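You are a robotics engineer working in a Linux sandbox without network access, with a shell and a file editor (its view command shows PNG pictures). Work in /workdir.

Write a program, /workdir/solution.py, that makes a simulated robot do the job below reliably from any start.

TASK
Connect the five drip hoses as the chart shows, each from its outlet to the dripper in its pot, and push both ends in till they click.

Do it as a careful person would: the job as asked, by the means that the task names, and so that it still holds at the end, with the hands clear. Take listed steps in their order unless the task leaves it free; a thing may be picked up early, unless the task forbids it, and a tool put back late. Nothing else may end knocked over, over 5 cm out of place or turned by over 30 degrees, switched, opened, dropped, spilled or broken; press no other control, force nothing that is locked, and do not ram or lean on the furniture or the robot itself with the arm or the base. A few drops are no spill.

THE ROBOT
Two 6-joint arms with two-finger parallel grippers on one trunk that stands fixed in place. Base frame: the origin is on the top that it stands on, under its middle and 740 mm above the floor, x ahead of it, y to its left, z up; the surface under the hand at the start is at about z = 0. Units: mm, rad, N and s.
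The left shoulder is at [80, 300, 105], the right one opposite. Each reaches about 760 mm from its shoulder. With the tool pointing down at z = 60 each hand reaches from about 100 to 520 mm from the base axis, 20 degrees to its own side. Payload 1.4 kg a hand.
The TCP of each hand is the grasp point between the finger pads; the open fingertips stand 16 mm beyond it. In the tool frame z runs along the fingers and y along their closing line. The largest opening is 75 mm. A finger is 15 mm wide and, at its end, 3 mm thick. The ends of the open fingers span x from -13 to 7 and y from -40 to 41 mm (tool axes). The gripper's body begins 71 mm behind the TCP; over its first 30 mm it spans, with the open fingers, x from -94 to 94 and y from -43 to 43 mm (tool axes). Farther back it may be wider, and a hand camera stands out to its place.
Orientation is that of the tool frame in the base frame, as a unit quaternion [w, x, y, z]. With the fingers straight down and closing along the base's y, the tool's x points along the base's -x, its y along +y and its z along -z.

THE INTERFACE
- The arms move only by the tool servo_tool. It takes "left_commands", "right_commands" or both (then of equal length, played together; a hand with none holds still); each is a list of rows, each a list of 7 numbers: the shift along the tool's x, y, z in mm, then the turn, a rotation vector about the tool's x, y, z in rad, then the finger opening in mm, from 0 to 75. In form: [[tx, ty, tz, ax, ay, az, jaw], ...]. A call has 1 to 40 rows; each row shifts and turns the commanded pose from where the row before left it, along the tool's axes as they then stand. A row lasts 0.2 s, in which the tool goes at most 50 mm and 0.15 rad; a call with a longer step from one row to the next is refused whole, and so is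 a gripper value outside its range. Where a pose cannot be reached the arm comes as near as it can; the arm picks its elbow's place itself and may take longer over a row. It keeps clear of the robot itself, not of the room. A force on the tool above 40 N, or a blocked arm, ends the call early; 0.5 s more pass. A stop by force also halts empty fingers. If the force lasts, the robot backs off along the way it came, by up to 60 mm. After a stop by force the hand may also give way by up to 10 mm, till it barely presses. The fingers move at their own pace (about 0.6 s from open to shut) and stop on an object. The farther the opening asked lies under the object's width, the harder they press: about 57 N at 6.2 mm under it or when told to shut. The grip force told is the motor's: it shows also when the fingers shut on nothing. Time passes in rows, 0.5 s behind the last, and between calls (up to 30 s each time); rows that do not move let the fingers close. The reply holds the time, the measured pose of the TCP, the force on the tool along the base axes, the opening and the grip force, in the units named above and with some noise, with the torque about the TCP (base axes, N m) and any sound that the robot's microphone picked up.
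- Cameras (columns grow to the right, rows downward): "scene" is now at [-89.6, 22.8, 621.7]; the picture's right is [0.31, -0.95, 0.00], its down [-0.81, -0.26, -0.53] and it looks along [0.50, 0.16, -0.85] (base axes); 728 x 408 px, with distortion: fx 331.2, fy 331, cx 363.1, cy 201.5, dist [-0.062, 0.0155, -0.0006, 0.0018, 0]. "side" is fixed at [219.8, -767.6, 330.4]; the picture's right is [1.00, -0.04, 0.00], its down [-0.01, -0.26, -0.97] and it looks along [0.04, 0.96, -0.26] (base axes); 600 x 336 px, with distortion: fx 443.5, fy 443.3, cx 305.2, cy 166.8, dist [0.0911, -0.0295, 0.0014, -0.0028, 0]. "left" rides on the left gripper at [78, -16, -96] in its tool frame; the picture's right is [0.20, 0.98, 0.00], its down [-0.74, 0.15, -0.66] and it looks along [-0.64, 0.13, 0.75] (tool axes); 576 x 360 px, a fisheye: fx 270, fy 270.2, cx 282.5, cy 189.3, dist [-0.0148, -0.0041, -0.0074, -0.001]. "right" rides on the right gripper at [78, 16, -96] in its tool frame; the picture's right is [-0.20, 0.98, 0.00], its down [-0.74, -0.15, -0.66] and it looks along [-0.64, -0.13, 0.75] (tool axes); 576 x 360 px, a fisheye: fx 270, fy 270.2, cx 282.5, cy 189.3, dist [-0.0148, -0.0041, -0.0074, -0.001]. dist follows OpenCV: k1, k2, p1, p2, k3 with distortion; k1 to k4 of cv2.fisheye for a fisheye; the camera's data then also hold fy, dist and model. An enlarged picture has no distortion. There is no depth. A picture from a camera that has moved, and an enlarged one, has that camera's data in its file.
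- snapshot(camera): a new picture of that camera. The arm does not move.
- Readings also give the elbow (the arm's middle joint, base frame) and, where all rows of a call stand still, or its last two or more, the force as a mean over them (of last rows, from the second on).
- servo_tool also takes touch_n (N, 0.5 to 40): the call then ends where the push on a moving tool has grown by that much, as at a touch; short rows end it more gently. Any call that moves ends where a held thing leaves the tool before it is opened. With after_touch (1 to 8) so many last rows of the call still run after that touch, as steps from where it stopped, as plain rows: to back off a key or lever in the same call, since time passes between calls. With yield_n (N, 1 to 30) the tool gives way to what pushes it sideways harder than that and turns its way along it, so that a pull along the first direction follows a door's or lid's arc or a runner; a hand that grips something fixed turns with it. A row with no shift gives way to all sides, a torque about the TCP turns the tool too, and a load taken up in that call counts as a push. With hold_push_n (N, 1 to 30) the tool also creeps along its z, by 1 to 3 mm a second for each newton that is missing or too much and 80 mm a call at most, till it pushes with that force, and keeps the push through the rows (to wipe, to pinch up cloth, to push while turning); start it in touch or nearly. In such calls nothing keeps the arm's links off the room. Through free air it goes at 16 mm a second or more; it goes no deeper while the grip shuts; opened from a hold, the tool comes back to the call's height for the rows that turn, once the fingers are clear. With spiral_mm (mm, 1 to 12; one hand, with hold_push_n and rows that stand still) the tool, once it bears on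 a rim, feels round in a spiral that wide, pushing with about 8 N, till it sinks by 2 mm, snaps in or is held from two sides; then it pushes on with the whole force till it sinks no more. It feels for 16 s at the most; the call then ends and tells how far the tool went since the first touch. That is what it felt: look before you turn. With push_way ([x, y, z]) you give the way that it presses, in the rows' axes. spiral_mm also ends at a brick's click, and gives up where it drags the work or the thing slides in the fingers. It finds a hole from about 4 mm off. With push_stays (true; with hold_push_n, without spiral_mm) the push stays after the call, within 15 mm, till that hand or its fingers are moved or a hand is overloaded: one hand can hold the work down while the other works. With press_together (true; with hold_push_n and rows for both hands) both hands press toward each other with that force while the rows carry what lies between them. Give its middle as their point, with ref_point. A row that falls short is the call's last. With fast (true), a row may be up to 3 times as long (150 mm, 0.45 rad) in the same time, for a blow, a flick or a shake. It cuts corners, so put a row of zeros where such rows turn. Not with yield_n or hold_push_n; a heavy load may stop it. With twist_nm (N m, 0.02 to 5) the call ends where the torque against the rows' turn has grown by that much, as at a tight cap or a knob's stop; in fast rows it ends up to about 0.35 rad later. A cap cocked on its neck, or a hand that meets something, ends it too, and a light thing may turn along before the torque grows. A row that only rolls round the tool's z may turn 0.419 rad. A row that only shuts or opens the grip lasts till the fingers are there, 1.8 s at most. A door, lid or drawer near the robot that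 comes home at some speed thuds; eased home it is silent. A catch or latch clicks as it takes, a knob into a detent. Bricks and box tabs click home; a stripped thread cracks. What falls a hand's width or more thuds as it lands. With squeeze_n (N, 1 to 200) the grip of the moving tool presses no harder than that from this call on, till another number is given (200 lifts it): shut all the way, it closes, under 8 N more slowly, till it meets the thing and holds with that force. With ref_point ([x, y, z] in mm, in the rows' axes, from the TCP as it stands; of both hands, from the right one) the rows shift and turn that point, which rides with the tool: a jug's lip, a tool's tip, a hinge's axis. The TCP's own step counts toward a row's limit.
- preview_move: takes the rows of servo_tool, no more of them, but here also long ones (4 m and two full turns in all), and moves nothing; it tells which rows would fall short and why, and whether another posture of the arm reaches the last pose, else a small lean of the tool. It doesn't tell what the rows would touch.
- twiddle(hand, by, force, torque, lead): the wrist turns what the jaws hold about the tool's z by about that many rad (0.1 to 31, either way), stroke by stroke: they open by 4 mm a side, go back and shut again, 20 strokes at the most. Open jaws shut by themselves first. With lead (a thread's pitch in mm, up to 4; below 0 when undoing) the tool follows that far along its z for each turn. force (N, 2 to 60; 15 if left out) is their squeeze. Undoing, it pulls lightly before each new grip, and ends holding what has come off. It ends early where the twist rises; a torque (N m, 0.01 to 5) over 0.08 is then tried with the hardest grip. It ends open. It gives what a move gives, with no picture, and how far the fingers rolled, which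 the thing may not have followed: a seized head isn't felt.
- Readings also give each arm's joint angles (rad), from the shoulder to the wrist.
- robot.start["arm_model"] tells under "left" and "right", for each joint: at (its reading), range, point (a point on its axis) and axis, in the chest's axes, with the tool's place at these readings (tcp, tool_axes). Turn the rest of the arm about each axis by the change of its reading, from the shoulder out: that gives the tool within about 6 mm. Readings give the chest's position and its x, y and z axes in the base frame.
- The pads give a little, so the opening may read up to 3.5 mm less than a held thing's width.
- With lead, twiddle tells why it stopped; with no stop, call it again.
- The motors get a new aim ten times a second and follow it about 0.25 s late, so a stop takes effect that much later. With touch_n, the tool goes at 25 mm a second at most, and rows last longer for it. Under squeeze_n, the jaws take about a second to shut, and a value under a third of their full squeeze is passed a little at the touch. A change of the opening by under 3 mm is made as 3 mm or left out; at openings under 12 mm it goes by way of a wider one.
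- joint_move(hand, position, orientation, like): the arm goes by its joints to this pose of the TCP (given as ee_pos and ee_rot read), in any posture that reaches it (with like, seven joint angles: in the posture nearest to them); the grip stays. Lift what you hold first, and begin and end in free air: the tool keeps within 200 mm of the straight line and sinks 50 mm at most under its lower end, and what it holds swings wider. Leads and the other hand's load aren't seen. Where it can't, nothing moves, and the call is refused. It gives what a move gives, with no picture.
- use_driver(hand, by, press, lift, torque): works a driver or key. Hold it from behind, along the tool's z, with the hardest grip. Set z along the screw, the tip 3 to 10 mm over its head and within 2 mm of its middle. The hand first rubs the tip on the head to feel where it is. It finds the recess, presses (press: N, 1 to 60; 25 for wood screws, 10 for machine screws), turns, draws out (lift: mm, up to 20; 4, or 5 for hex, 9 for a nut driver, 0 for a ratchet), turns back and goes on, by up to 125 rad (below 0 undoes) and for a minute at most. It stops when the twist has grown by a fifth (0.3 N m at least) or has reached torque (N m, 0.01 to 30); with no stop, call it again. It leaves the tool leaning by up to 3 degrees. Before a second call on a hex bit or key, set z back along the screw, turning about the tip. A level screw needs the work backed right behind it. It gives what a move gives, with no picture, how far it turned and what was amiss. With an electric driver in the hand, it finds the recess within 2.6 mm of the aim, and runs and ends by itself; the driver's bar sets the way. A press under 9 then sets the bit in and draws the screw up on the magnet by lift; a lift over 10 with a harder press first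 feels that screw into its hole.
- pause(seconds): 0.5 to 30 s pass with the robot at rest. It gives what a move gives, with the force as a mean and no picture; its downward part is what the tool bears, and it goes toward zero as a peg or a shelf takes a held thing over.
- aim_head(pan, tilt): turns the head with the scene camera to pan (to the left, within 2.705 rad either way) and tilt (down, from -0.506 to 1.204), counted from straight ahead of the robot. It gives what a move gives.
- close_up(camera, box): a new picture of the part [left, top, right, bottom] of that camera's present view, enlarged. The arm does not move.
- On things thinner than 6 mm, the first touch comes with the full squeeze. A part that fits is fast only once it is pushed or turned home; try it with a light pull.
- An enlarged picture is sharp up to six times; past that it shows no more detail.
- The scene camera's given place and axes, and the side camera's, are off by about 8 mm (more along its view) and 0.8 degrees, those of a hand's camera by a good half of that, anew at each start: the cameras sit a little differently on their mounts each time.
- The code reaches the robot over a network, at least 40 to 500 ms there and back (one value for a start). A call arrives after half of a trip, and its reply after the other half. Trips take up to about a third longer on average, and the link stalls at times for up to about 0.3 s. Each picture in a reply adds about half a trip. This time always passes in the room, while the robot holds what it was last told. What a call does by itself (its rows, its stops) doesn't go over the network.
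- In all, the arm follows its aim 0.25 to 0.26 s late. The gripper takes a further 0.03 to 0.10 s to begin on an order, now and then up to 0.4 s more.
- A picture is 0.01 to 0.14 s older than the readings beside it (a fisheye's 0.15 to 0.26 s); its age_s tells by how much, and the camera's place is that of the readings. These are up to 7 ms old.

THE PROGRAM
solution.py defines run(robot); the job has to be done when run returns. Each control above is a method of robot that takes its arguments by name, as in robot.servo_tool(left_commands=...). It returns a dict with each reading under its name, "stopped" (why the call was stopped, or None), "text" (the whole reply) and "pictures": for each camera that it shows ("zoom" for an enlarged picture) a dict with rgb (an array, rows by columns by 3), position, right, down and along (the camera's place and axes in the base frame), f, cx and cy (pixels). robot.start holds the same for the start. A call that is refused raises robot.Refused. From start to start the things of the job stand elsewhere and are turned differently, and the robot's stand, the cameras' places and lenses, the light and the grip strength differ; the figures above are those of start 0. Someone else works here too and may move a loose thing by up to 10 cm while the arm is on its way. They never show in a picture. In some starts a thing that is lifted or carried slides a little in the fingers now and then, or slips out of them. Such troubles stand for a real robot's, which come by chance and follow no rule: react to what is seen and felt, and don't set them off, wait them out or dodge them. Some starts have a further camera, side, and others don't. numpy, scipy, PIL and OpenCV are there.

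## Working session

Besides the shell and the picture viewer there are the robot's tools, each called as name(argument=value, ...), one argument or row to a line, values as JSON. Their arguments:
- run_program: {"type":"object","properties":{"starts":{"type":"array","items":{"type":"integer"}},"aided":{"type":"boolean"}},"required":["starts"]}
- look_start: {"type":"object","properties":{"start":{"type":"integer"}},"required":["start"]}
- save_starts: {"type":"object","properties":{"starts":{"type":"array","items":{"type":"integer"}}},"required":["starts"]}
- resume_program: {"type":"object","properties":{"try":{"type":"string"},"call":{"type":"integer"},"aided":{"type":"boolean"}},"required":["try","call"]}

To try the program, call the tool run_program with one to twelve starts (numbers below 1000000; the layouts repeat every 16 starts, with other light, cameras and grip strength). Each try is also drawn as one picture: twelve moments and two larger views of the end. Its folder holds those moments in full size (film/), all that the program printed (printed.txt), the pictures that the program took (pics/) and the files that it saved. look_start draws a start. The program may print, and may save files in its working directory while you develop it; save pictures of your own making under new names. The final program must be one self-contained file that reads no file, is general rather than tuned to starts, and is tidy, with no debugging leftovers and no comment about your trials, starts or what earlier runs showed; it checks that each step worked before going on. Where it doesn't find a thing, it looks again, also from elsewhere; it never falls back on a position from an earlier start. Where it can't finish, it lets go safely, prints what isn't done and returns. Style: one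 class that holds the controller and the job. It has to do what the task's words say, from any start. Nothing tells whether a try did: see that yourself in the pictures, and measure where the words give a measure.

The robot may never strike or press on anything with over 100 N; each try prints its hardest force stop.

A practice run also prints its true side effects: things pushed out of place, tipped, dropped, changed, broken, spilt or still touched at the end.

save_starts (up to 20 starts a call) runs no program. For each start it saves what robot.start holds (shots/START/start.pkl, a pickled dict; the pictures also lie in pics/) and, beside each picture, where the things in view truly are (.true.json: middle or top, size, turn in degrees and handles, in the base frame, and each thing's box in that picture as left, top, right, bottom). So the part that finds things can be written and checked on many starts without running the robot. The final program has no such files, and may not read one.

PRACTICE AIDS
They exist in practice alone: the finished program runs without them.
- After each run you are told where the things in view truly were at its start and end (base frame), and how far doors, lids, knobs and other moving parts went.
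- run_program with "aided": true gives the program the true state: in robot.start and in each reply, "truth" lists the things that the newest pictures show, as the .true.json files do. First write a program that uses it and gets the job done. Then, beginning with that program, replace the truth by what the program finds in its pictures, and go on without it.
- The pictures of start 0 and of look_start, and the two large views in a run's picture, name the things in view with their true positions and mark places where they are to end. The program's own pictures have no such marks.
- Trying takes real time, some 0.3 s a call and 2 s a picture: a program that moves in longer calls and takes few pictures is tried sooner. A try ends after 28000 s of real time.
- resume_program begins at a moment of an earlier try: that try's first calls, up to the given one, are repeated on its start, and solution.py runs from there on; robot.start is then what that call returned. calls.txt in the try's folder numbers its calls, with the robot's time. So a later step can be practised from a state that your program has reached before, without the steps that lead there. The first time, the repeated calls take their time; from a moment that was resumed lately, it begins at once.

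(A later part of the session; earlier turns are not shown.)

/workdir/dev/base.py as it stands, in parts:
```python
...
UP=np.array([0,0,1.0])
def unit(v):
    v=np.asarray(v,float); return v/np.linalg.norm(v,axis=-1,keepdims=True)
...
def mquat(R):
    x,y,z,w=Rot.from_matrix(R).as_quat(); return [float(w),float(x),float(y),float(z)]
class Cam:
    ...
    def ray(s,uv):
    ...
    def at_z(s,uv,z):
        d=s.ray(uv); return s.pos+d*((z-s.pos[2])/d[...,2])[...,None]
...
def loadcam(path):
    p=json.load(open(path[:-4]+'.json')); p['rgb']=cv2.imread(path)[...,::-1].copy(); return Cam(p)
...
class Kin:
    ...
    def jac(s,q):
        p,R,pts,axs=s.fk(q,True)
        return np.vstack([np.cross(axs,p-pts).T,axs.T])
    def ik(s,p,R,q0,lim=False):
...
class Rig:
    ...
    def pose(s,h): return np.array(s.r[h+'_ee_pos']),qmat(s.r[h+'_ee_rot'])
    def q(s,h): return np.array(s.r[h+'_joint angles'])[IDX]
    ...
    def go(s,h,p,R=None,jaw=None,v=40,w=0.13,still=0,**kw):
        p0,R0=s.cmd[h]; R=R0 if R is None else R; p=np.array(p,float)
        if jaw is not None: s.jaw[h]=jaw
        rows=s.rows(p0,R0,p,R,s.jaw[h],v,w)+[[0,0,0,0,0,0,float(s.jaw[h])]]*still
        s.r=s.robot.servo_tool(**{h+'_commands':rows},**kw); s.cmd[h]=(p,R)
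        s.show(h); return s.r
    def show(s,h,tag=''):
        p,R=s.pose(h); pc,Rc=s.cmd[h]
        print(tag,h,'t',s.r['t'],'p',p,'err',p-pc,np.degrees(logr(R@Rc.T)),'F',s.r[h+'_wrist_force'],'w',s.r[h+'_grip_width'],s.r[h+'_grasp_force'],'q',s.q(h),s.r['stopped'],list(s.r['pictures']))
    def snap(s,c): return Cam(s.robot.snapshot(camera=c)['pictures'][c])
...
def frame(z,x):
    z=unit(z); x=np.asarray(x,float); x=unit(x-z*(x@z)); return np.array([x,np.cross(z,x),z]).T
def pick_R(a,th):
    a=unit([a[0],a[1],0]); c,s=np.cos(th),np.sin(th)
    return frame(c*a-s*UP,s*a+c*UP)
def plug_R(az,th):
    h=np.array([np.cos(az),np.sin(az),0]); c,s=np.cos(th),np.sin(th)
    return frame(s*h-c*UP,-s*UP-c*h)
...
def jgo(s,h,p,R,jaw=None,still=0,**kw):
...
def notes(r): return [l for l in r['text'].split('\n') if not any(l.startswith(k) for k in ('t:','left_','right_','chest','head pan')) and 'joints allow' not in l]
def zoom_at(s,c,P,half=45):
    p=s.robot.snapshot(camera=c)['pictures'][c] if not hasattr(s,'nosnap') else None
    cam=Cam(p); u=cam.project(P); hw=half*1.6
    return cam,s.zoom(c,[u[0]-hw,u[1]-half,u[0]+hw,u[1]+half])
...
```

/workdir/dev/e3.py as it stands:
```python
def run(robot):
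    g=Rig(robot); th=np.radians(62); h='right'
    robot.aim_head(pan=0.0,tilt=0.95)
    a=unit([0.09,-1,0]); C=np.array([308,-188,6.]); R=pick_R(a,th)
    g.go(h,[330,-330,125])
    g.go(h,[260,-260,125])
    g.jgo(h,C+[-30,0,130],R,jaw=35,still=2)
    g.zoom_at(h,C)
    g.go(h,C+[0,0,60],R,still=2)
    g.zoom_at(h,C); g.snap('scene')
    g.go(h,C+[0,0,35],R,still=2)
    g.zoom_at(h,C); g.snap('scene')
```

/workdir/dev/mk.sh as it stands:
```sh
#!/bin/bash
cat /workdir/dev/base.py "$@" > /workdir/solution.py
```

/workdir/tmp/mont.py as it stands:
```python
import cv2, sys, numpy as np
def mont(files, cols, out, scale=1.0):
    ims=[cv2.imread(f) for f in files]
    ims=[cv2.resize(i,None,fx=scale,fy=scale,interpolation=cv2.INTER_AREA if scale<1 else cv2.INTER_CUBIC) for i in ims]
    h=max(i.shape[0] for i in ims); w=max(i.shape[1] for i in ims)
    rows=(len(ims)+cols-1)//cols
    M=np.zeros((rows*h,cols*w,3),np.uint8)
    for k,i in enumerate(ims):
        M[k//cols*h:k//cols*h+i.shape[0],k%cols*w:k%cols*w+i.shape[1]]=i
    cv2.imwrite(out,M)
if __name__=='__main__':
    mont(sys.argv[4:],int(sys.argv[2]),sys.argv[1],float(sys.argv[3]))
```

```bash
cd /workdir; rm -f tmp/a.png; P=runs/006_start0/pics; ls $P | grep png | tr '\n' ' '; python3 tmp/mont.py tmp/a.png 3 0.8 $(ls $P/*.png | grep -v /000_); cat runs/006_start0/calls.txt | tail -3
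```

```text
000_left.png 000_right.png 000_scene.png 000_side.png 1 1.3 s aim_head
2 2.4 s servo_tool
3 3.6 s servo_toolTraceback (most recent call last):
  File "/workdir/tmp/mont.py", line 12, in <module>
    mont(sys.argv[4:],int(sys.argv[2]),sys.argv[1],float(sys.argv[3]))
    ~~~~^^^^^^^^^^^^^^^^^^^^^^^^^^^^^^^^^^^^^^^^^^^^^^^^^^^^^^^^^^^^^^
  File "/workdir/tmp/mont.py", line 5, in mont
    h=max(i.shape[0] for i in ims); w=max(i.shape[1] for i in ims)
ValueError: max() iterable argument is empty
```

View /workdir/tmp/a.png

```text
The path /workdir/tmp/a.png does not exist. Please provide a valid path.
```

```bash
cd /workdir; sed -i 's/C+\[-30,0,130\]/C+[-50,0,90]/' dev/e3.py; dev/mk.sh dev/e3.py
cat > dev/last.sh <<'E'
#!/bin/bash
# montage of the last run's pictures: cols scale [pattern]
cd /workdir; R=$(ls -d runs/* | tail -1); rm -f tmp/a.png
F=$(ls $R/pics/*.png | grep -v /000_ | grep -E "${3:-.}"); echo $R $(for f in $F; do basename $f .png; done); python3 tmp/mont.py tmp/a.png $1 $2 $F; tail -1 $R/calls.txt
E
chmod +x dev/last.sh
```

```text
(no output)
```

run_program(
  starts=[0],
  aided=true,
)

```text
start 0: the program ran to its end; ended at 12 s after 14 calls; force stops 0; side effects: none; picture: runs/007_start0/film.png
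truly, at the start (base frame, mm): green drip hose middle [222.0, 130.0, 3.0]; green hose connector middle [216.0, 356.0, 6.0], turned -179.0 degrees; green hose connector middle [226.0, -96.0, 6.0], turned -172.0 degrees; black drip hose middle [290.0, 157.0, 3.0]; black hose connector middle [266.0, 382.0, 6.0], turned -175.0 degrees; black hose connector middle [313.0, -69.0, 6.0], turned -175.0 degrees; white drip hose middle [122.0, 111.0, 3.0]; white hose connector middle [154.0, 335.0, 6.0], turned 171.0 degrees; white hose connector middle [90.0, -114.0, 6.0], turned 172.0 degrees; brown drip hose middle [288.0, 37.0, 3.0]; brown hose connector middle [268.0, 263.0, 6.0], turned -175.0 degrees; brown hose connector middle [308.0, -188.0, 6.0], turned -175.0 degrees; grey drip hose middle [196.0, 32.0, 3.0]; grey hose connector middle [122.0, 246.0, 6.0], turned -89.0 degrees; grey hose connector middle [262.0, -184.0, 6.0], turned -164.0 degrees; red orchid pot middle [406.0, 342.0, 74.0], turned -89.0 degrees
truly, at the end (base frame, mm): green drip hose middle [222.0, 130.0, 3.0]; green hose connector middle [216.0, 356.0, 6.0], turned -179.0 degrees; green hose connector middle [226.0, -96.0, 6.0], turned -172.0 degrees; black drip hose middle [290.0, 157.0, 3.0]; black hose connector middle [266.0, 382.0, 6.0], turned -175.0 degrees; black hose connector middle [313.0, -69.0, 6.0], turned -175.0 degrees; white drip hose middle [122.0, 111.0, 3.0]; white hose connector middle [154.0, 335.0, 6.0], turned 171.0 degrees; white hose connector middle [90.0, -114.0, 6.0], turned 172.0 degrees; brown drip hose middle [288.0, 37.0, 3.0]; brown hose connector middle [268.0, 263.0, 6.0], turned -175.0 degrees; brown hose connector middle [308.0, -188.0, 6.0], turned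 -175.0 degrees; grey drip hose middle [196.0, 32.0, 3.0]; grey hose connector middle [122.0, 246.0, 6.0], turned -89.0 degrees; grey hose connector middle [262.0, -184.0, 6.0], turned -164.0 degrees; red orchid pot middle [406.0, 342.0, 74.0], turned -89.0 degrees
 right t 2.4 p [ 329.5 -326.5  123.3] err [-0.5  3.5 -1.7] [-0.    0.46 -0.11] F [4.4, 0.3, 2.2] w 74.9 0.0 q [-0.09  0.19  1.63  1.36  1.56 -0.08] None []
 right t 3.6 p [ 260.2 -261.   125.5] err [ 0.2 -1.   0.5] [-0.23  0.46  0.23] F [1.8, 0.1, 1.6] w 74.9 0.0 q [ 0.15 -0.07  1.89  1.34  1.56  0.15] None []
zmin 95 right t 7.3 p [ 256.1 -189.1   94.6] err [-1.89 -1.09 -1.37] [ 0.66 -0.03 -0.7 ] F [-1.8, -2.2, -0.2] w 35.0 0.0 q [ 0.88  0.22  1.88  1.4   1.9  -0.71] None []
 right t 9.4 p [ 303.4 -188.5   67. ] err [-4.6 -0.5  1. ] [ 0.2   0.46 -0.32] F [-1.9, -2.9, 0.0] w 35.0 0.0 q [ 0.77  0.36  1.8   1.3   1.94 -0.83] None []
 right t 11.3 p [ 307.5 -184.5   44.1] err [-0.5  3.5  3.1] [ 0.74 -0.19 -0.33] F [-1.2, 0.6, 1.1] w 35.0 0.1 q [ 0.77  0.41  1.84  1.21  1.93 -0.83] None []
```

```bash
cd /workdir; dev/last.sh 3 0.8
```

```text
runs/007_start0 006_right 007_zoom 009_right 010_zoom 011_scene 013_right 014_zoom 015_scene
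14 11.9 s snapshot
```

View /workdir/tmp/a.png

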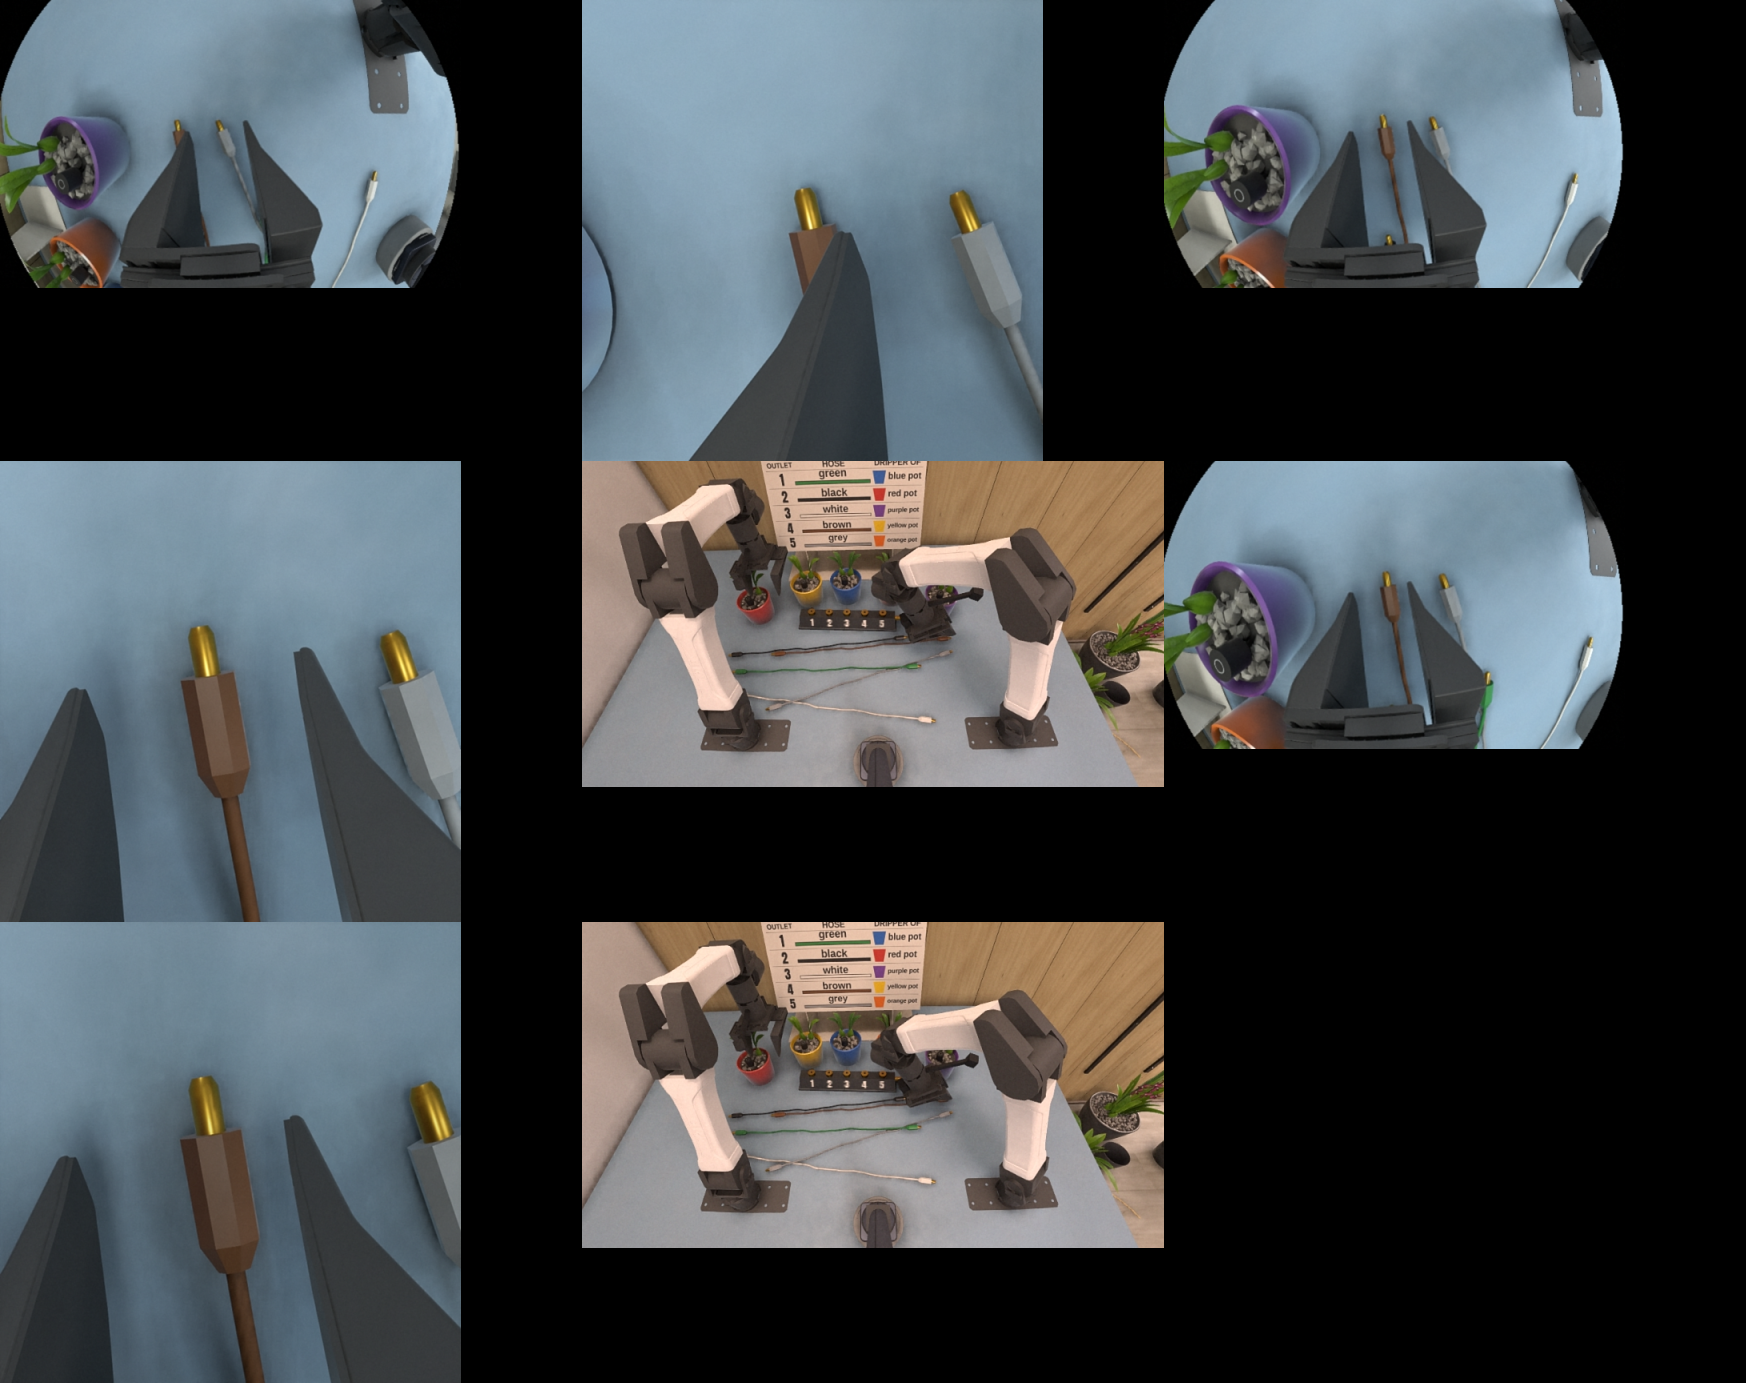

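```bash
cd /workdir; cat > dev/e3.py <<'E'
def run(robot):
    g=Rig(robot); th=np.radians(62); h='right'
    robot.aim_head(pan=0.0,tilt=0.95)
    a=unit([0.09,-1,0]); C=np.array([308,-188,6.]); R=pick_R(a,th)
    g.go(h,[330,-330,125])
    g.go(h,[260,-260,125])
    g.jgo(h,C+[-50,0,90],R,jaw=30,still=2)
    g.go(h,C+[2,0,35]-7*a,R,still=2)
    g.go(h,C+[2,0,0]-7*a,R,v=3,touch_n=6); print(notes(g.r))
    g.zoom_at(h,C); g.snap('side')
    g.cmd[h]=g.pose(h)
    g.go(h,g.cmd[h][0],jaw=0,still=4)
    g.zoom_at(h,C)
    g.go(h,g.cmd[h][0]+[-20,0,70],still=2)
    g.zoom_at(h,g.pose(h)[0])
    O=np.array([374,22,40.]); az=np.radians(30); R=plug_R(az,th); hd=np.array([np.cos(az),np.sin(az),0])
    g.jgo(h,O+[-60,-30,110],R,still=2)
    g.snap('scene'); g.snap('side')
    g.go(h,O-12*hd+[0,0,75],still=2)
    g.zoom_at(h,O+[0,0,25],60)
    g.go(h,O-12*hd+[0,0,45],still=2)
    g.zoom_at(h,O+[0,0,15],45); g.snap('scene'); g.snap('side')
E
dev/mk.sh dev/e3.py
```

```text
(no output)
```

run_program(
  starts=[0],
  aided=true,
)

```text
start 0: the program ran to its end; ended at 25 s after 26 calls; force stops 0; side effects: dl brown hose b is still touched; picture: runs/008_start0/film.png
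truly, at the start (base frame, mm): green drip hose middle [222.0, 130.0, 3.0]; green hose connector middle [216.0, 356.0, 6.0], turned -179.0 degrees; green hose connector middle [226.0, -96.0, 6.0], turned -172.0 degrees; black drip hose middle [290.0, 157.0, 3.0]; black hose connector middle [266.0, 382.0, 6.0], turned -175.0 degrees; black hose connector middle [313.0, -69.0, 6.0], turned -175.0 degrees; white drip hose middle [122.0, 111.0, 3.0]; white hose connector middle [154.0, 335.0, 6.0], turned 171.0 degrees; white hose connector middle [90.0, -114.0, 6.0], turned 172.0 degrees; brown drip hose middle [288.0, 37.0, 3.0]; brown hose connector middle [268.0, 263.0, 6.0], turned -175.0 degrees; brown hose connector middle [308.0, -188.0, 6.0], turned -175.0 degrees; grey drip hose middle [196.0, 32.0, 3.0]; grey hose connector middle [122.0, 246.0, 6.0], turned -89.0 degrees; grey hose connector middle [262.0, -184.0, 6.0], turned -164.0 degrees; red orchid pot middle [406.0, 342.0, 74.0], turned -89.0 degrees
truly, at the end (base frame, mm): green drip hose middle [222.0, 130.0, 3.0]; green hose connector middle [216.0, 356.0, 6.0], turned -179.0 degrees; green hose connector middle [226.0, -96.0, 6.0], turned -172.0 degrees; black drip hose middle [290.0, 157.0, 3.0]; black hose connector middle [266.0, 382.0, 6.0], turned -174.0 degrees; black hose connector middle [313.0, -69.0, 6.0], turned -174.0 degrees; white drip hose middle [122.0, 111.0, 3.0]; white hose connector middle [154.0, 335.0, 6.0], turned 171.0 degrees; white hose connector middle [90.0, -114.0, 6.0], turned 172.0 degrees; brown drip hose middle [335.0, 121.0, 51.0]; brown hose connector middle [267.0, 264.0, 6.0], turned 161.0 degrees; brown hose connector middle [377.0, 19.0, 72.0], turned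 -149.0 degrees; grey drip hose middle [196.0, 32.0, 3.0]; grey hose connector middle [122.0, 246.0, 6.0], turned -89.0 degrees; grey hose connector middle [262.0, -184.0, 6.0], turned -164.0 degrees; red orchid pot middle [406.0, 342.0, 74.0], turned -89.0 degrees
 right t 2.4 p [ 329.5 -326.5  123.3] err [-0.5  3.5 -1.7] [-0.    0.46 -0.11] F [4.4, 0.3, 2.2] w 74.9 0.0 q [-0.09  0.19  1.63  1.36  1.56 -0.08] None []
 right t 3.6 p [ 260.2 -261.   125.5] err [ 0.2 -1.   0.5] [-0.23  0.46  0.23] F [1.8, 0.1, 1.6] w 74.9 0.0 q [ 0.15 -0.07  1.89  1.34  1.56  0.15] None []
zmin 95 right t 7.3 p [ 256.6 -188.8   94.1] err [-1.39 -0.79 -1.87] [ 0.57  0.04 -0.72] F [-1.0, -1.3, -0.3] w 30.4 0.0 q [ 0.88  0.22  1.88  1.4   1.9  -0.71] None []
 right t 8.8 p [ 304.8 -181.5   42.6] err [-4.57 -0.47  1.6 ] [ 0.3   0.36 -0.39] F [-3.7, -2.8, -0.9] w 30.4 0.1 q [ 0.78  0.42  1.83  1.23  1.93 -0.81] None []
 right t 11.8 p [ 308.7 -177.6   17.6] err [-0.67  3.43 11.6 ] [ 0.92 -0.2  -0.41] F [0.0, 0.4, -0.3] w 30.4 0.1 q [ 0.78  0.47  1.85  1.13  1.93 -0.81] stopped in row 12 (right hand): the force on the tool changed by as much as was asked; the commanded pose now lies on the row's line, as far along as the tool got []
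["stopped in row 12 (right hand): the force on the tool changed by as much as was asked; the commanded pose now lies on the row's line, as far along as the tool got"]
 right t 14.3 p [ 308.6 -177.4   17.6] err [-0.1  0.2  0. ] [-0.02  0.02  0.08] F [-0.2, -0.2, -0.4] w 11.0 57.0 q [ 0.78  0.47  1.85  1.13  1.93 -0.81] None []
 right t 16.3 p [ 290.  -177.8   82.6] err [ 1.3 -0.2 -5. ] [-0.68  0.36  0.24] F [1.2, -0.2, -0.8] w 11.0 57.0 q [ 0.83  0.34  1.77  1.37  1.92 -0.77] None []
zmin 75 right t 20.6 p [314.7  -8.  147.2] err [ 0.7  0.  -2.8] [-1.    0.84  0.52] F [0.6, 1.0, 1.2] w 11.0 57.1 q [ 1.   -0.21  2.25  0.09  1.98  0.23] None []
 right t 22.5 p [360.5  12.  111.5] err [-3.11 -4.   -3.5 ] [-0.55  0.76 -0.18] F [-2.3, -1.6, 0.1] w 11.0 56.8 q [ 0.92  0.01  2.21 -0.11  1.92  0.2 ] None []
 right t 24.2 p [364.7  17.8  89.1] err [1.09 1.8  4.1 ] [ 0.34  0.04 -0.18] F [-0.4, 1.8, 0.8] w 11.0 57.0 q [ 0.92  0.07  2.27 -0.24  1.92  0.2 ] None []
```

```bash
cd /workdir; dev/last.sh 4 0.7
```

```text
runs/008_start0 008_right 009_zoom 010_side 013_right 014_zoom 016_right 017_zoom 020_scene 021_side 023_right 024_zoom 026_right 027_zoom 028_scene 029_side
26 25.0 s snapshot
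```

View /workdir/tmp/a.png

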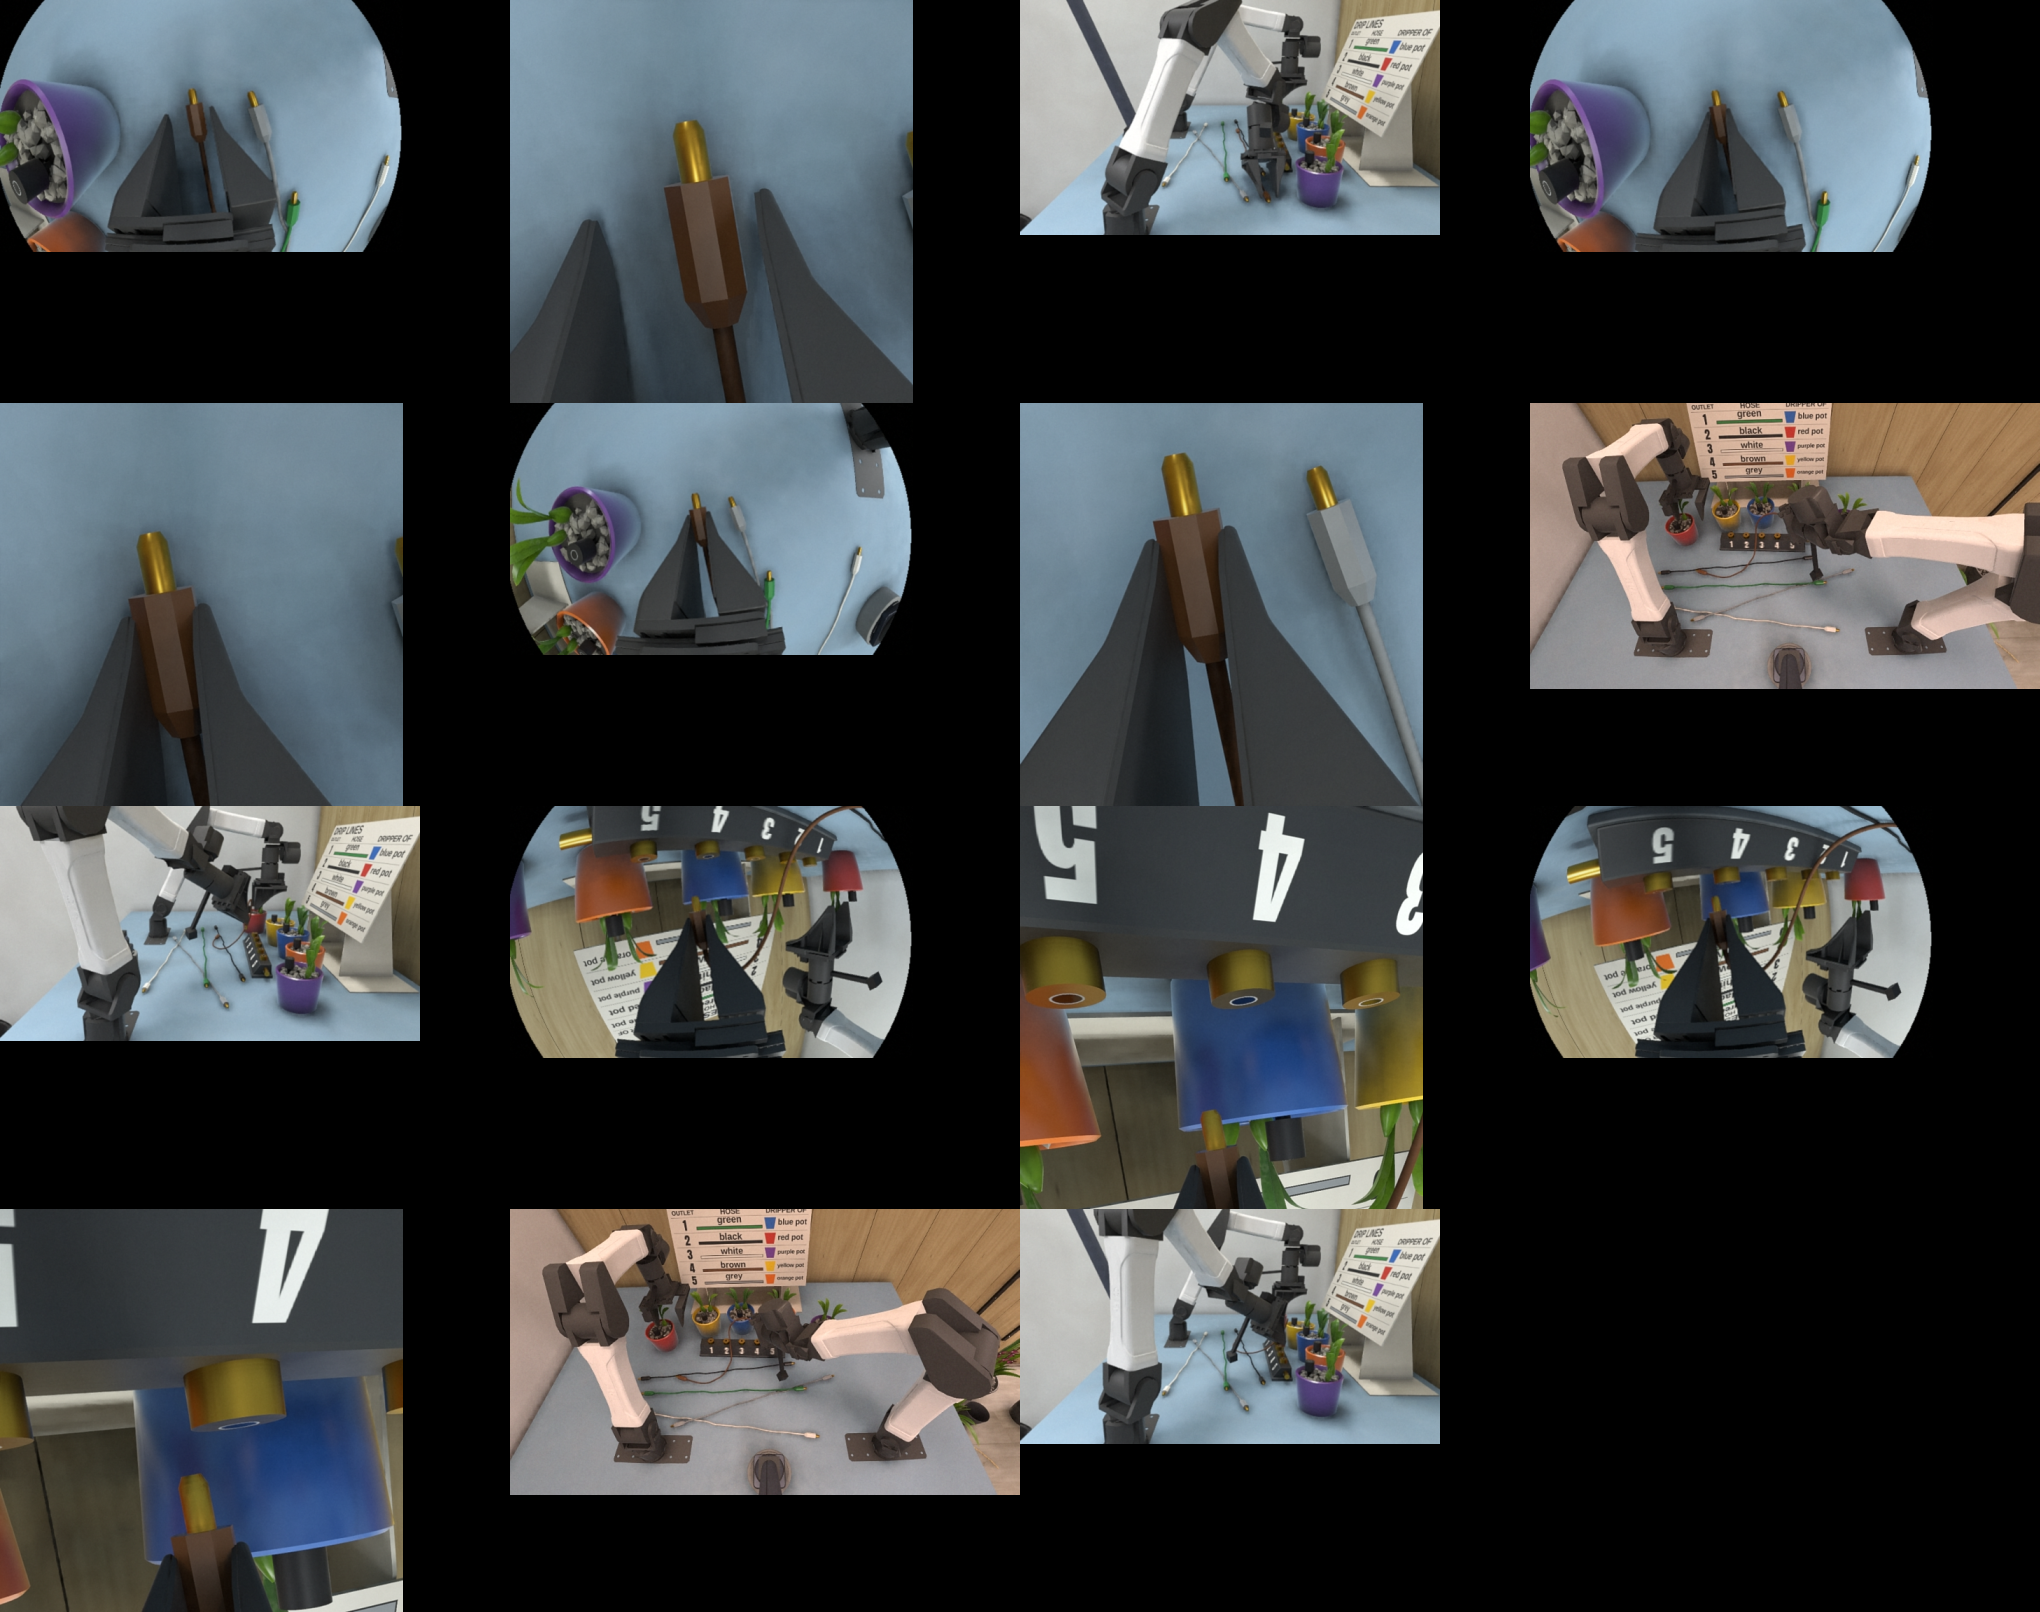

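```bash
cd /workdir; cat > tmp/m.py <<'E'
import sys,pickle; sys.path.insert(0,'dev')
from base import *
P='runs/008_start0/pics/'
def ang(c,a,b): return np.arccos(c.ray(a)@c.ray(b))
c=loadcam(P+'027_zoom.png')
f=lambda x,y:(x/.7,(y-1209)/.7)
a=ang(c,f(186,1418),f(286,1412)); print('outlet dist',20/a); O=c.pos+c.ray(f(238,1424))*20/a; print(O)
a=ang(c,f(172,1535),f(234,1527)); print('body w',a*122)
a=ang(c,f(182,1505),f(214,1502)); print('pin w',a*122)
for D in (120,124,128): print('tip',D,c.pos+c.ray(f(192,1476))*D, c.pos+c.ray(f(203,1531))*D)
print(c.pos)
c=loadcam(P+'009_zoom.png'); f=lambda x,y:((x-510)/.7,y/.7)
print(c.pos,[c.at_z(f(*u),6) for u in [(686,122),(698,180),(714,297),(722,328),(666,185),(731,177),(678,160),(707,157)]])
E
python3 tmp/m.py
```

```text
outlet dist 142.06417902526846
[378.65  30.51  55.06]
body w 11.115214870319779
pin w 5.67646604743532
tip 120 [362.57  12.71  63.63] [362.33  12.64  73.2 ]
tip 124 [366.32  14.1   63.58] [366.07  14.03  73.46]
tip 128 [370.07  15.5   63.52] [369.81  15.42  73.73]
[250.1 -29.1  65.3]
[ 293.6 -205.1  139.1] [array([ 311.22, -203.82,    6.  ]), array([ 310.13, -193.16,    6.  ]), array([ 309.39, -170.53,    6.  ]), array([ 308.45, -164.17,    6.  ]), array([ 316.23, -192.79,    6.  ]), array([ 303.96, -193.15,    6.  ]), array([ 313.45, -197.16,    6.  ]), array([ 308.03, -197.2 ,    6.  ])]
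```

```bash
cd /workdir; cat >> dev/base.py <<'E'
def resume(robot,start=0):
    import pickle
    d=pickle.load(open(f'/workdir/shots/{start}/start.pkl','rb'))
    g=Rig(robot); g.kin={h:Kin(d['arm_model'][h],np.array(d['chest position'])) for h in g.cmd}
    return g
def truth(r,name): return [(t['centre'],t.get('yaw'),t.get('tilt')) for t in r['truth'] if t['name']==name+' hose connector']
E
cat > dev/e4.py <<'E'
def run(robot):
    g=resume(robot); h='right'; g.r=robot.pause(seconds=0.5); g.cmd={k:g.pose(k) for k in g.cmd}; g.jaw[h]=0
    p0=g.pose(h)[0]; T=p0+[-2,10,-2]
    for i in range(3):
        g.go(h,g.cmd[h][0]+T-g.pose(h)[0],still=1)
    g.zoom_at(h,T+[10,5,-25],30); print(truth(g.r,'brown'))
    R=g.pose(h)[1]; way=[float(x) for x in R.T@-UP]
    g.go(h,g.cmd[h][0]+[0,0,-20],v=2,touch_n=5); print(notes(g.r),truth(g.r,'brown'))
    g.zoom_at(h,T+[10,5,-25],30)
    g.r=robot.servo_tool(right_commands=[[0,0,0,0,0,0,0]]*5,hold_push_n=25,spiral_mm=5,push_way=way); g.show(h); print(notes(g.r),truth(g.r,'brown'))
    g.zoom_at(h,T+[10,5,-25],30); g.snap('side')
E
dev/mk.sh dev/e4.py
```

```text
(no output)
```

resume_program(
  try="008_start0",
  call=26,
  aided=true,
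)

```text
start 0: the program ran to its end; ended at 54 s after 13 calls; force stops 0; side effects: dl brown hose b is still touched; picture: runs/009_start0/film.png
truly, at the start (base frame, mm): green drip hose middle [222.0, 130.0, 3.0]; green hose connector middle [216.0, 356.0, 6.0], turned -179.0 degrees; green hose connector middle [226.0, -96.0, 6.0], turned -172.0 degrees; black drip hose middle [290.0, 157.0, 3.0]; black hose connector middle [266.0, 382.0, 6.0], turned -175.0 degrees; black hose connector middle [313.0, -69.0, 6.0], turned -175.0 degrees; white drip hose middle [122.0, 111.0, 3.0]; white hose connector middle [154.0, 335.0, 6.0], turned 171.0 degrees; white hose connector middle [90.0, -114.0, 6.0], turned 172.0 degrees; brown drip hose middle [288.0, 37.0, 3.0]; brown hose connector middle [268.0, 263.0, 6.0], turned -175.0 degrees; brown hose connector middle [308.0, -188.0, 6.0], turned -175.0 degrees; grey drip hose middle [196.0, 32.0, 3.0]; grey hose connector middle [122.0, 246.0, 6.0], turned -89.0 degrees; grey hose connector middle [262.0, -184.0, 6.0], turned -164.0 degrees; red orchid pot middle [406.0, 342.0, 74.0], turned -89.0 degrees
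truly, at the end (base frame, mm): green drip hose middle [222.0, 130.0, 3.0]; green hose connector middle [216.0, 356.0, 6.0], turned -178.0 degrees; green hose connector middle [226.0, -96.0, 6.0], turned -177.0 degrees; black drip hose middle [290.0, 157.0, 3.0]; black hose connector middle [266.0, 382.0, 6.0], turned -174.0 degrees; black hose connector middle [313.0, -69.0, 6.0], turned -174.0 degrees; white drip hose middle [122.0, 111.0, 3.0]; white hose connector middle [154.0, 335.0, 6.0], turned 171.0 degrees; white hose connector middle [90.0, -114.0, 6.0], turned 172.0 degrees; brown drip hose middle [333.0, 123.0, 50.0]; brown hose connector middle [267.0, 264.0, 6.0], turned 161.0 degrees; brown hose connector middle [373.0, 28.0, 59.0], turned -153.0 degrees; grey drip hose middle [196.0, 32.0, 3.0]; grey hose connector middle [122.0, 246.0, 6.0], turned -89.0 degrees; grey hose connector middle [262.0, -184.0, 6.0], turned -164.0 degrees; drip manifold middle [369.0, 70.0, 22.0], turned -93.0 degrees
 right t 27.3 p [360.6  22.9  81.3] err [-1.8 -4.8 -5.5] [-0.81  0.31  0.5 ] F [-1.3, -3.3, -0.1] w 11.0 57.3 q [ 0.93  0.09  2.27 -0.25  1.93  0.2 ] None []
 right t 28.4 p [363.6  28.2  87.1] err [-0.6 -4.3 -5.2] [-0.23 -0.12  0.65] F [-0.9, -1.7, -0.6] w 11.0 56.9 q [ 0.94  0.1   2.24 -0.24  1.93  0.2 ] None []
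 right t 29.4 p [362.7  29.3  87.3] err [-0.3 -2.7 -4.7] [-0.29 -0.14  0.75] F [-1.3, -1.9, 0.0] w 11.0 57.0 q [ 0.94  0.1   2.24 -0.24  1.93  0.2 ] None []
[([267.0, 264.0, 6.0], 161.0, 90), ([376.0, 29.0, 70.0], -149.0, 3)]
 right t 32.1 p [363.1  30.6  80.6] err [ 0.1 -1.4  8.6] [-0.17 -0.37  0.65] F [0.9, -0.2, -0.8] w 11.0 57.0 q [ 0.94  0.12  2.25 -0.28  1.94  0.2 ] stopped in row 8 (right hand): the force on the tool changed by as much as was asked; the commanded pose now lies on the row's line, as far along as the tool got []
["stopped in row 8 (right hand): the force on the tool changed by as much as was asked; the commanded pose now lies on the row's line, as far along as the tool got"] [([267.0, 264.0, 6.0], 161.0, 90), ([377.0, 31.0, 63.0], -149.0, 3)]
 right t 53.5 p [354.8  28.8  71.4] err [-8.2 -3.2 -0.6] [ 6.66 -5.39 -2.19] F [0.4, 0.9, 9.6] w 11.0 57.5 q [ 0.98  0.13  2.42 -0.59  2.02  0.24] None []
['the right tool went since the first touch: [-4.5, -2.5, -6.3]'] [([267.0, 264.0, 6.0], 161.0, 90), ([373.0, 28.0, 59.0], -153.0, 7)]
```

```bash
cd /workdir; dev/last.sh 4 0.7 'zoom|side'
```

```text
runs/009_start0 030_side 037_zoom 041_zoom 045_zoom 046_side
39 54.1 s snapshot
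```

View /workdir/tmp/a.png

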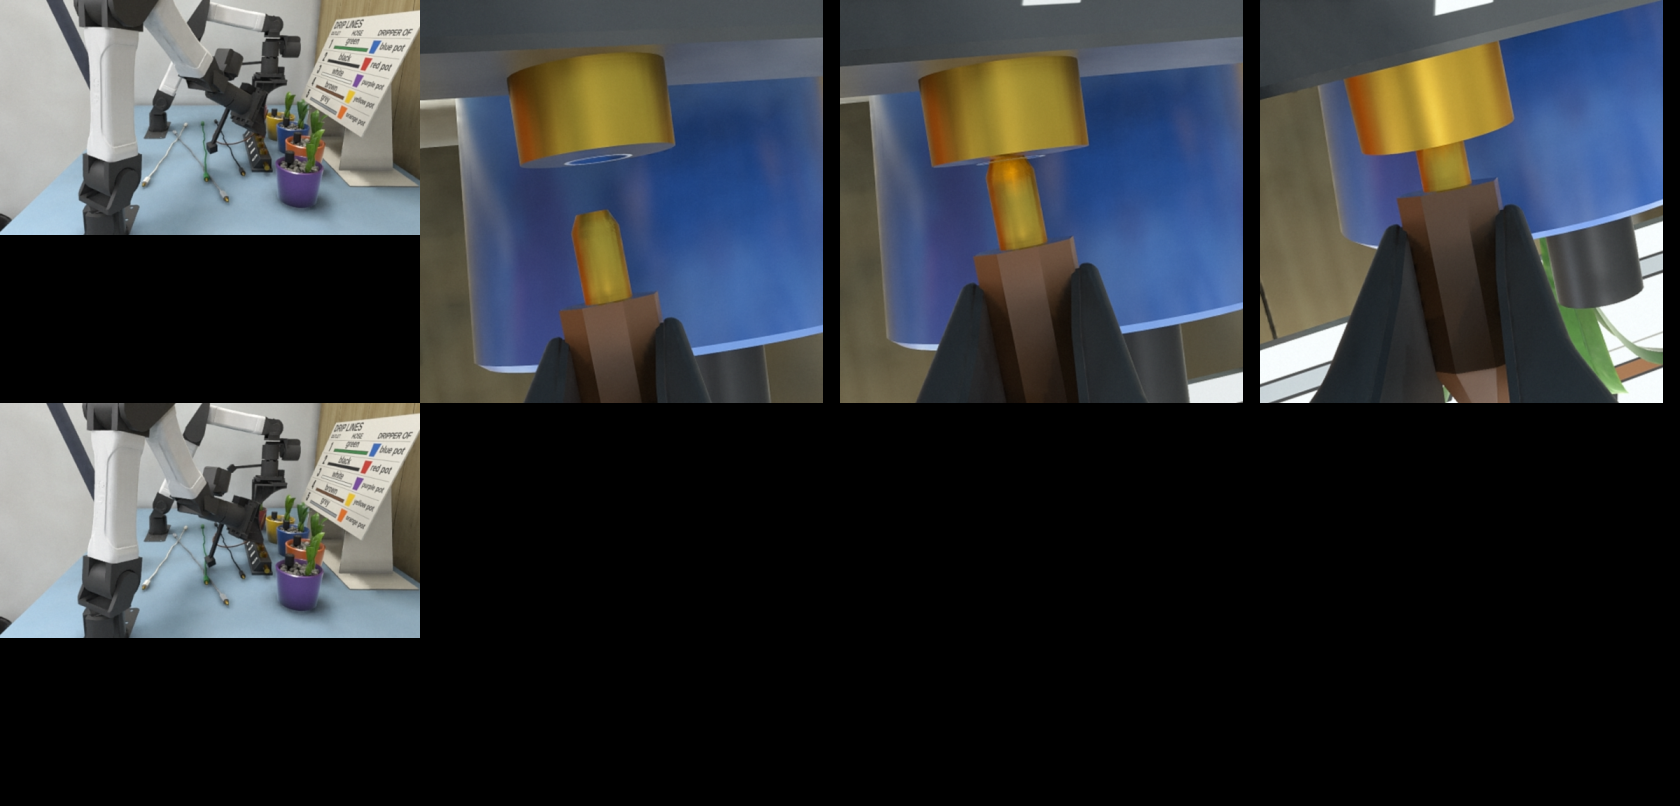

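```bash
cd /workdir; cat > dev/e5.py <<'E'
def run(robot):
    import pickle
    g=Rig(robot); h='right'; k=g.kin[h]; L=[]
    def rec(tag):
        r=robot.pause(seconds=1); g.r=r
        qc,_=k.ik(*g.cmd[h],g.q(h)); qm,_=k.ik(*g.pose(h),g.q(h)); J=k.jac(qm)
        tau=J.T@np.r_[np.array(r[h+'_wrist_force'])/1000,r[h+'_ft_torque']]
        L.append((qc,qm,g.q(h),tau,r[h+'_wrist_force'])); print(tag,'dq',(qc-qm)*1000,'tau',tau,'F',r[h+'_wrist_force'],'fkerr',(qm-g.q(h))*1000)
    g.go(h,[330,-360,125],jaw=0)
    for P,R in [([300,-380,0],pick_R([1,0],np.radians(65))),([280,-400,0],pick_R([0,-1],np.radians(65))),([280,-400,0],frame([0.6,0,-0.7],[-1,0,-1]))]:
        P=np.array(P,float)
        g.jgo(h,P+[0,0,90],R)
        g.r=robot.joint_move(hand=h,position=[float(x) for x in P+[0,0,60]],orientation=mquat(R)); g.cmd[h]=(P+[0,0,60],R); g.show(h,'jm'); rec('free')
        for z in (30,15,5,-5,-15,-30,-45,-15,40):
            g.go(h,P+[0,0,z],v=5); rec(z)
            if g.r['stopped']: break
    pickle.dump(L,open('k.pkl','wb'))
E
dev/mk.sh dev/e5.py
```

```text
(no output)
```

run_program(
  starts=[0],
  aided=true,
)

```text
start 0: the program crashed; ended at 2 s after 1 calls; force stops 0; side effects: none; picture: runs/010_start0/film.png
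truly, at the start (base frame, mm): green drip hose middle [222.0, 130.0, 3.0]; green hose connector middle [216.0, 356.0, 6.0], turned -179.0 degrees; green hose connector middle [226.0, -96.0, 6.0], turned -172.0 degrees; black drip hose middle [290.0, 157.0, 3.0]; black hose connector middle [266.0, 382.0, 6.0], turned -175.0 degrees; black hose connector middle [313.0, -69.0, 6.0], turned -175.0 degrees; white drip hose middle [122.0, 111.0, 3.0]; white hose connector middle [154.0, 335.0, 6.0], turned 171.0 degrees; white hose connector middle [90.0, -114.0, 6.0], turned 172.0 degrees; brown drip hose middle [288.0, 37.0, 3.0]; brown hose connector middle [268.0, 263.0, 6.0], turned -175.0 degrees; brown hose connector middle [308.0, -188.0, 6.0], turned -175.0 degrees; grey drip hose middle [196.0, 32.0, 3.0]; grey hose connector middle [122.0, 246.0, 6.0], turned -89.0 degrees; grey hose connector middle [262.0, -184.0, 6.0], turned -164.0 degrees; red orchid pot middle [406.0, 342.0, 74.0], turned -89.0 degrees
truly, at the end (base frame, mm): green drip hose middle [222.0, 130.0, 3.0]; green hose connector middle [216.0, 356.0, 6.0], turned -179.0 degrees; green hose connector middle [226.0, -96.0, 6.0], turned -172.0 degrees; black drip hose middle [290.0, 157.0, 3.0]; black hose connector middle [266.0, 382.0, 6.0], turned -175.0 degrees; black hose connector middle [313.0, -69.0, 6.0], turned -175.0 degrees; white drip hose middle [122.0, 111.0, 3.0]; white hose connector middle [154.0, 335.0, 6.0], turned 171.0 degrees; white hose connector middle [90.0, -114.0, 6.0], turned 172.0 degrees; brown drip hose middle [288.0, 37.0, 3.0]; brown hose connector middle [268.0, 263.0, 6.0], turned -175.0 degrees; brown hose connector middle [308.0, -188.0, 6.0], turned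 -175.0 degrees; grey drip hose middle [196.0, 32.0, 3.0]; grey hose connector middle [122.0, 246.0, 6.0], turned -89.0 degrees; grey hose connector middle [262.0, -184.0, 6.0], turned -164.0 degrees; red orchid pot middle [406.0, 342.0, 74.0], turned -89.0 degrees
 right t 1.4 p [ 328.2 -357.4  123. ] err [-1.8  2.6 -2. ] [ 0.11  0.69 -0.11] F [5.4, -0.1, 2.6] w 0.0 42.6 q [-0.18  0.21  1.61  1.36  1.57 -0.18] None []
Traceback (most recent call last):
  File "solution.py", line 164, in run
    g.jgo(h,P+[0,0,90],R)
    ~~~~~^^^^^^^^^^^^^^^^
  File "solution.py", line 129, in jgo
    k=s.kin[h]; q1,e=solve(k,np.array(p,float),R); assert e<0.5,('unreachable',p,e)
                                                          ^^^^^
AssertionError: ('unreachable', array([ 300., -380.,   90.]), np.float64(110.8204351899872))
```

```bash
cd /workdir; R=$(ls -d runs/* | tail -1); grep -E 'dq|stopped' $R/printed.txt | sed 's/  */ /g' | cut -c1-150 | head -24; python3 - <<E
import pickle,numpy as np
L=pickle.load(open('$R/k.pkl','rb'))
dq=np.array([l[0]-l[1] for l in L]); tau=np.array([l[3] for l in L])
for j in range(6):
    A=np.c_[dq[:,j],np.ones(len(dq))]; x,res,_,_=np.linalg.lstsq(A,tau[:,j],rcond=None); print(j,x,np.std(A@x-tau[:,j]),dq[:,j].min(),dq[:,j].max())
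E
```

```text
Traceback (most recent call last):
  File "<stdin>", line 2, in <module>
FileNotFoundError: [Errno 2] No such file or directory: 'runs/010_start0/k.pkl'
```

```bash
cd /workdir; sed -i 's/for P,R in \[.*/for P,R in [([380,-380,0],plug_R(0,np.radians(35))),([280,-400,0],pick_R([0,-1],np.radians(66))),([350,-400,0],plug_R(-1.2,np.radians(35)))]:/' dev/e5.py; dev/mk.sh dev/e5.py
```

```text
(no output)
```

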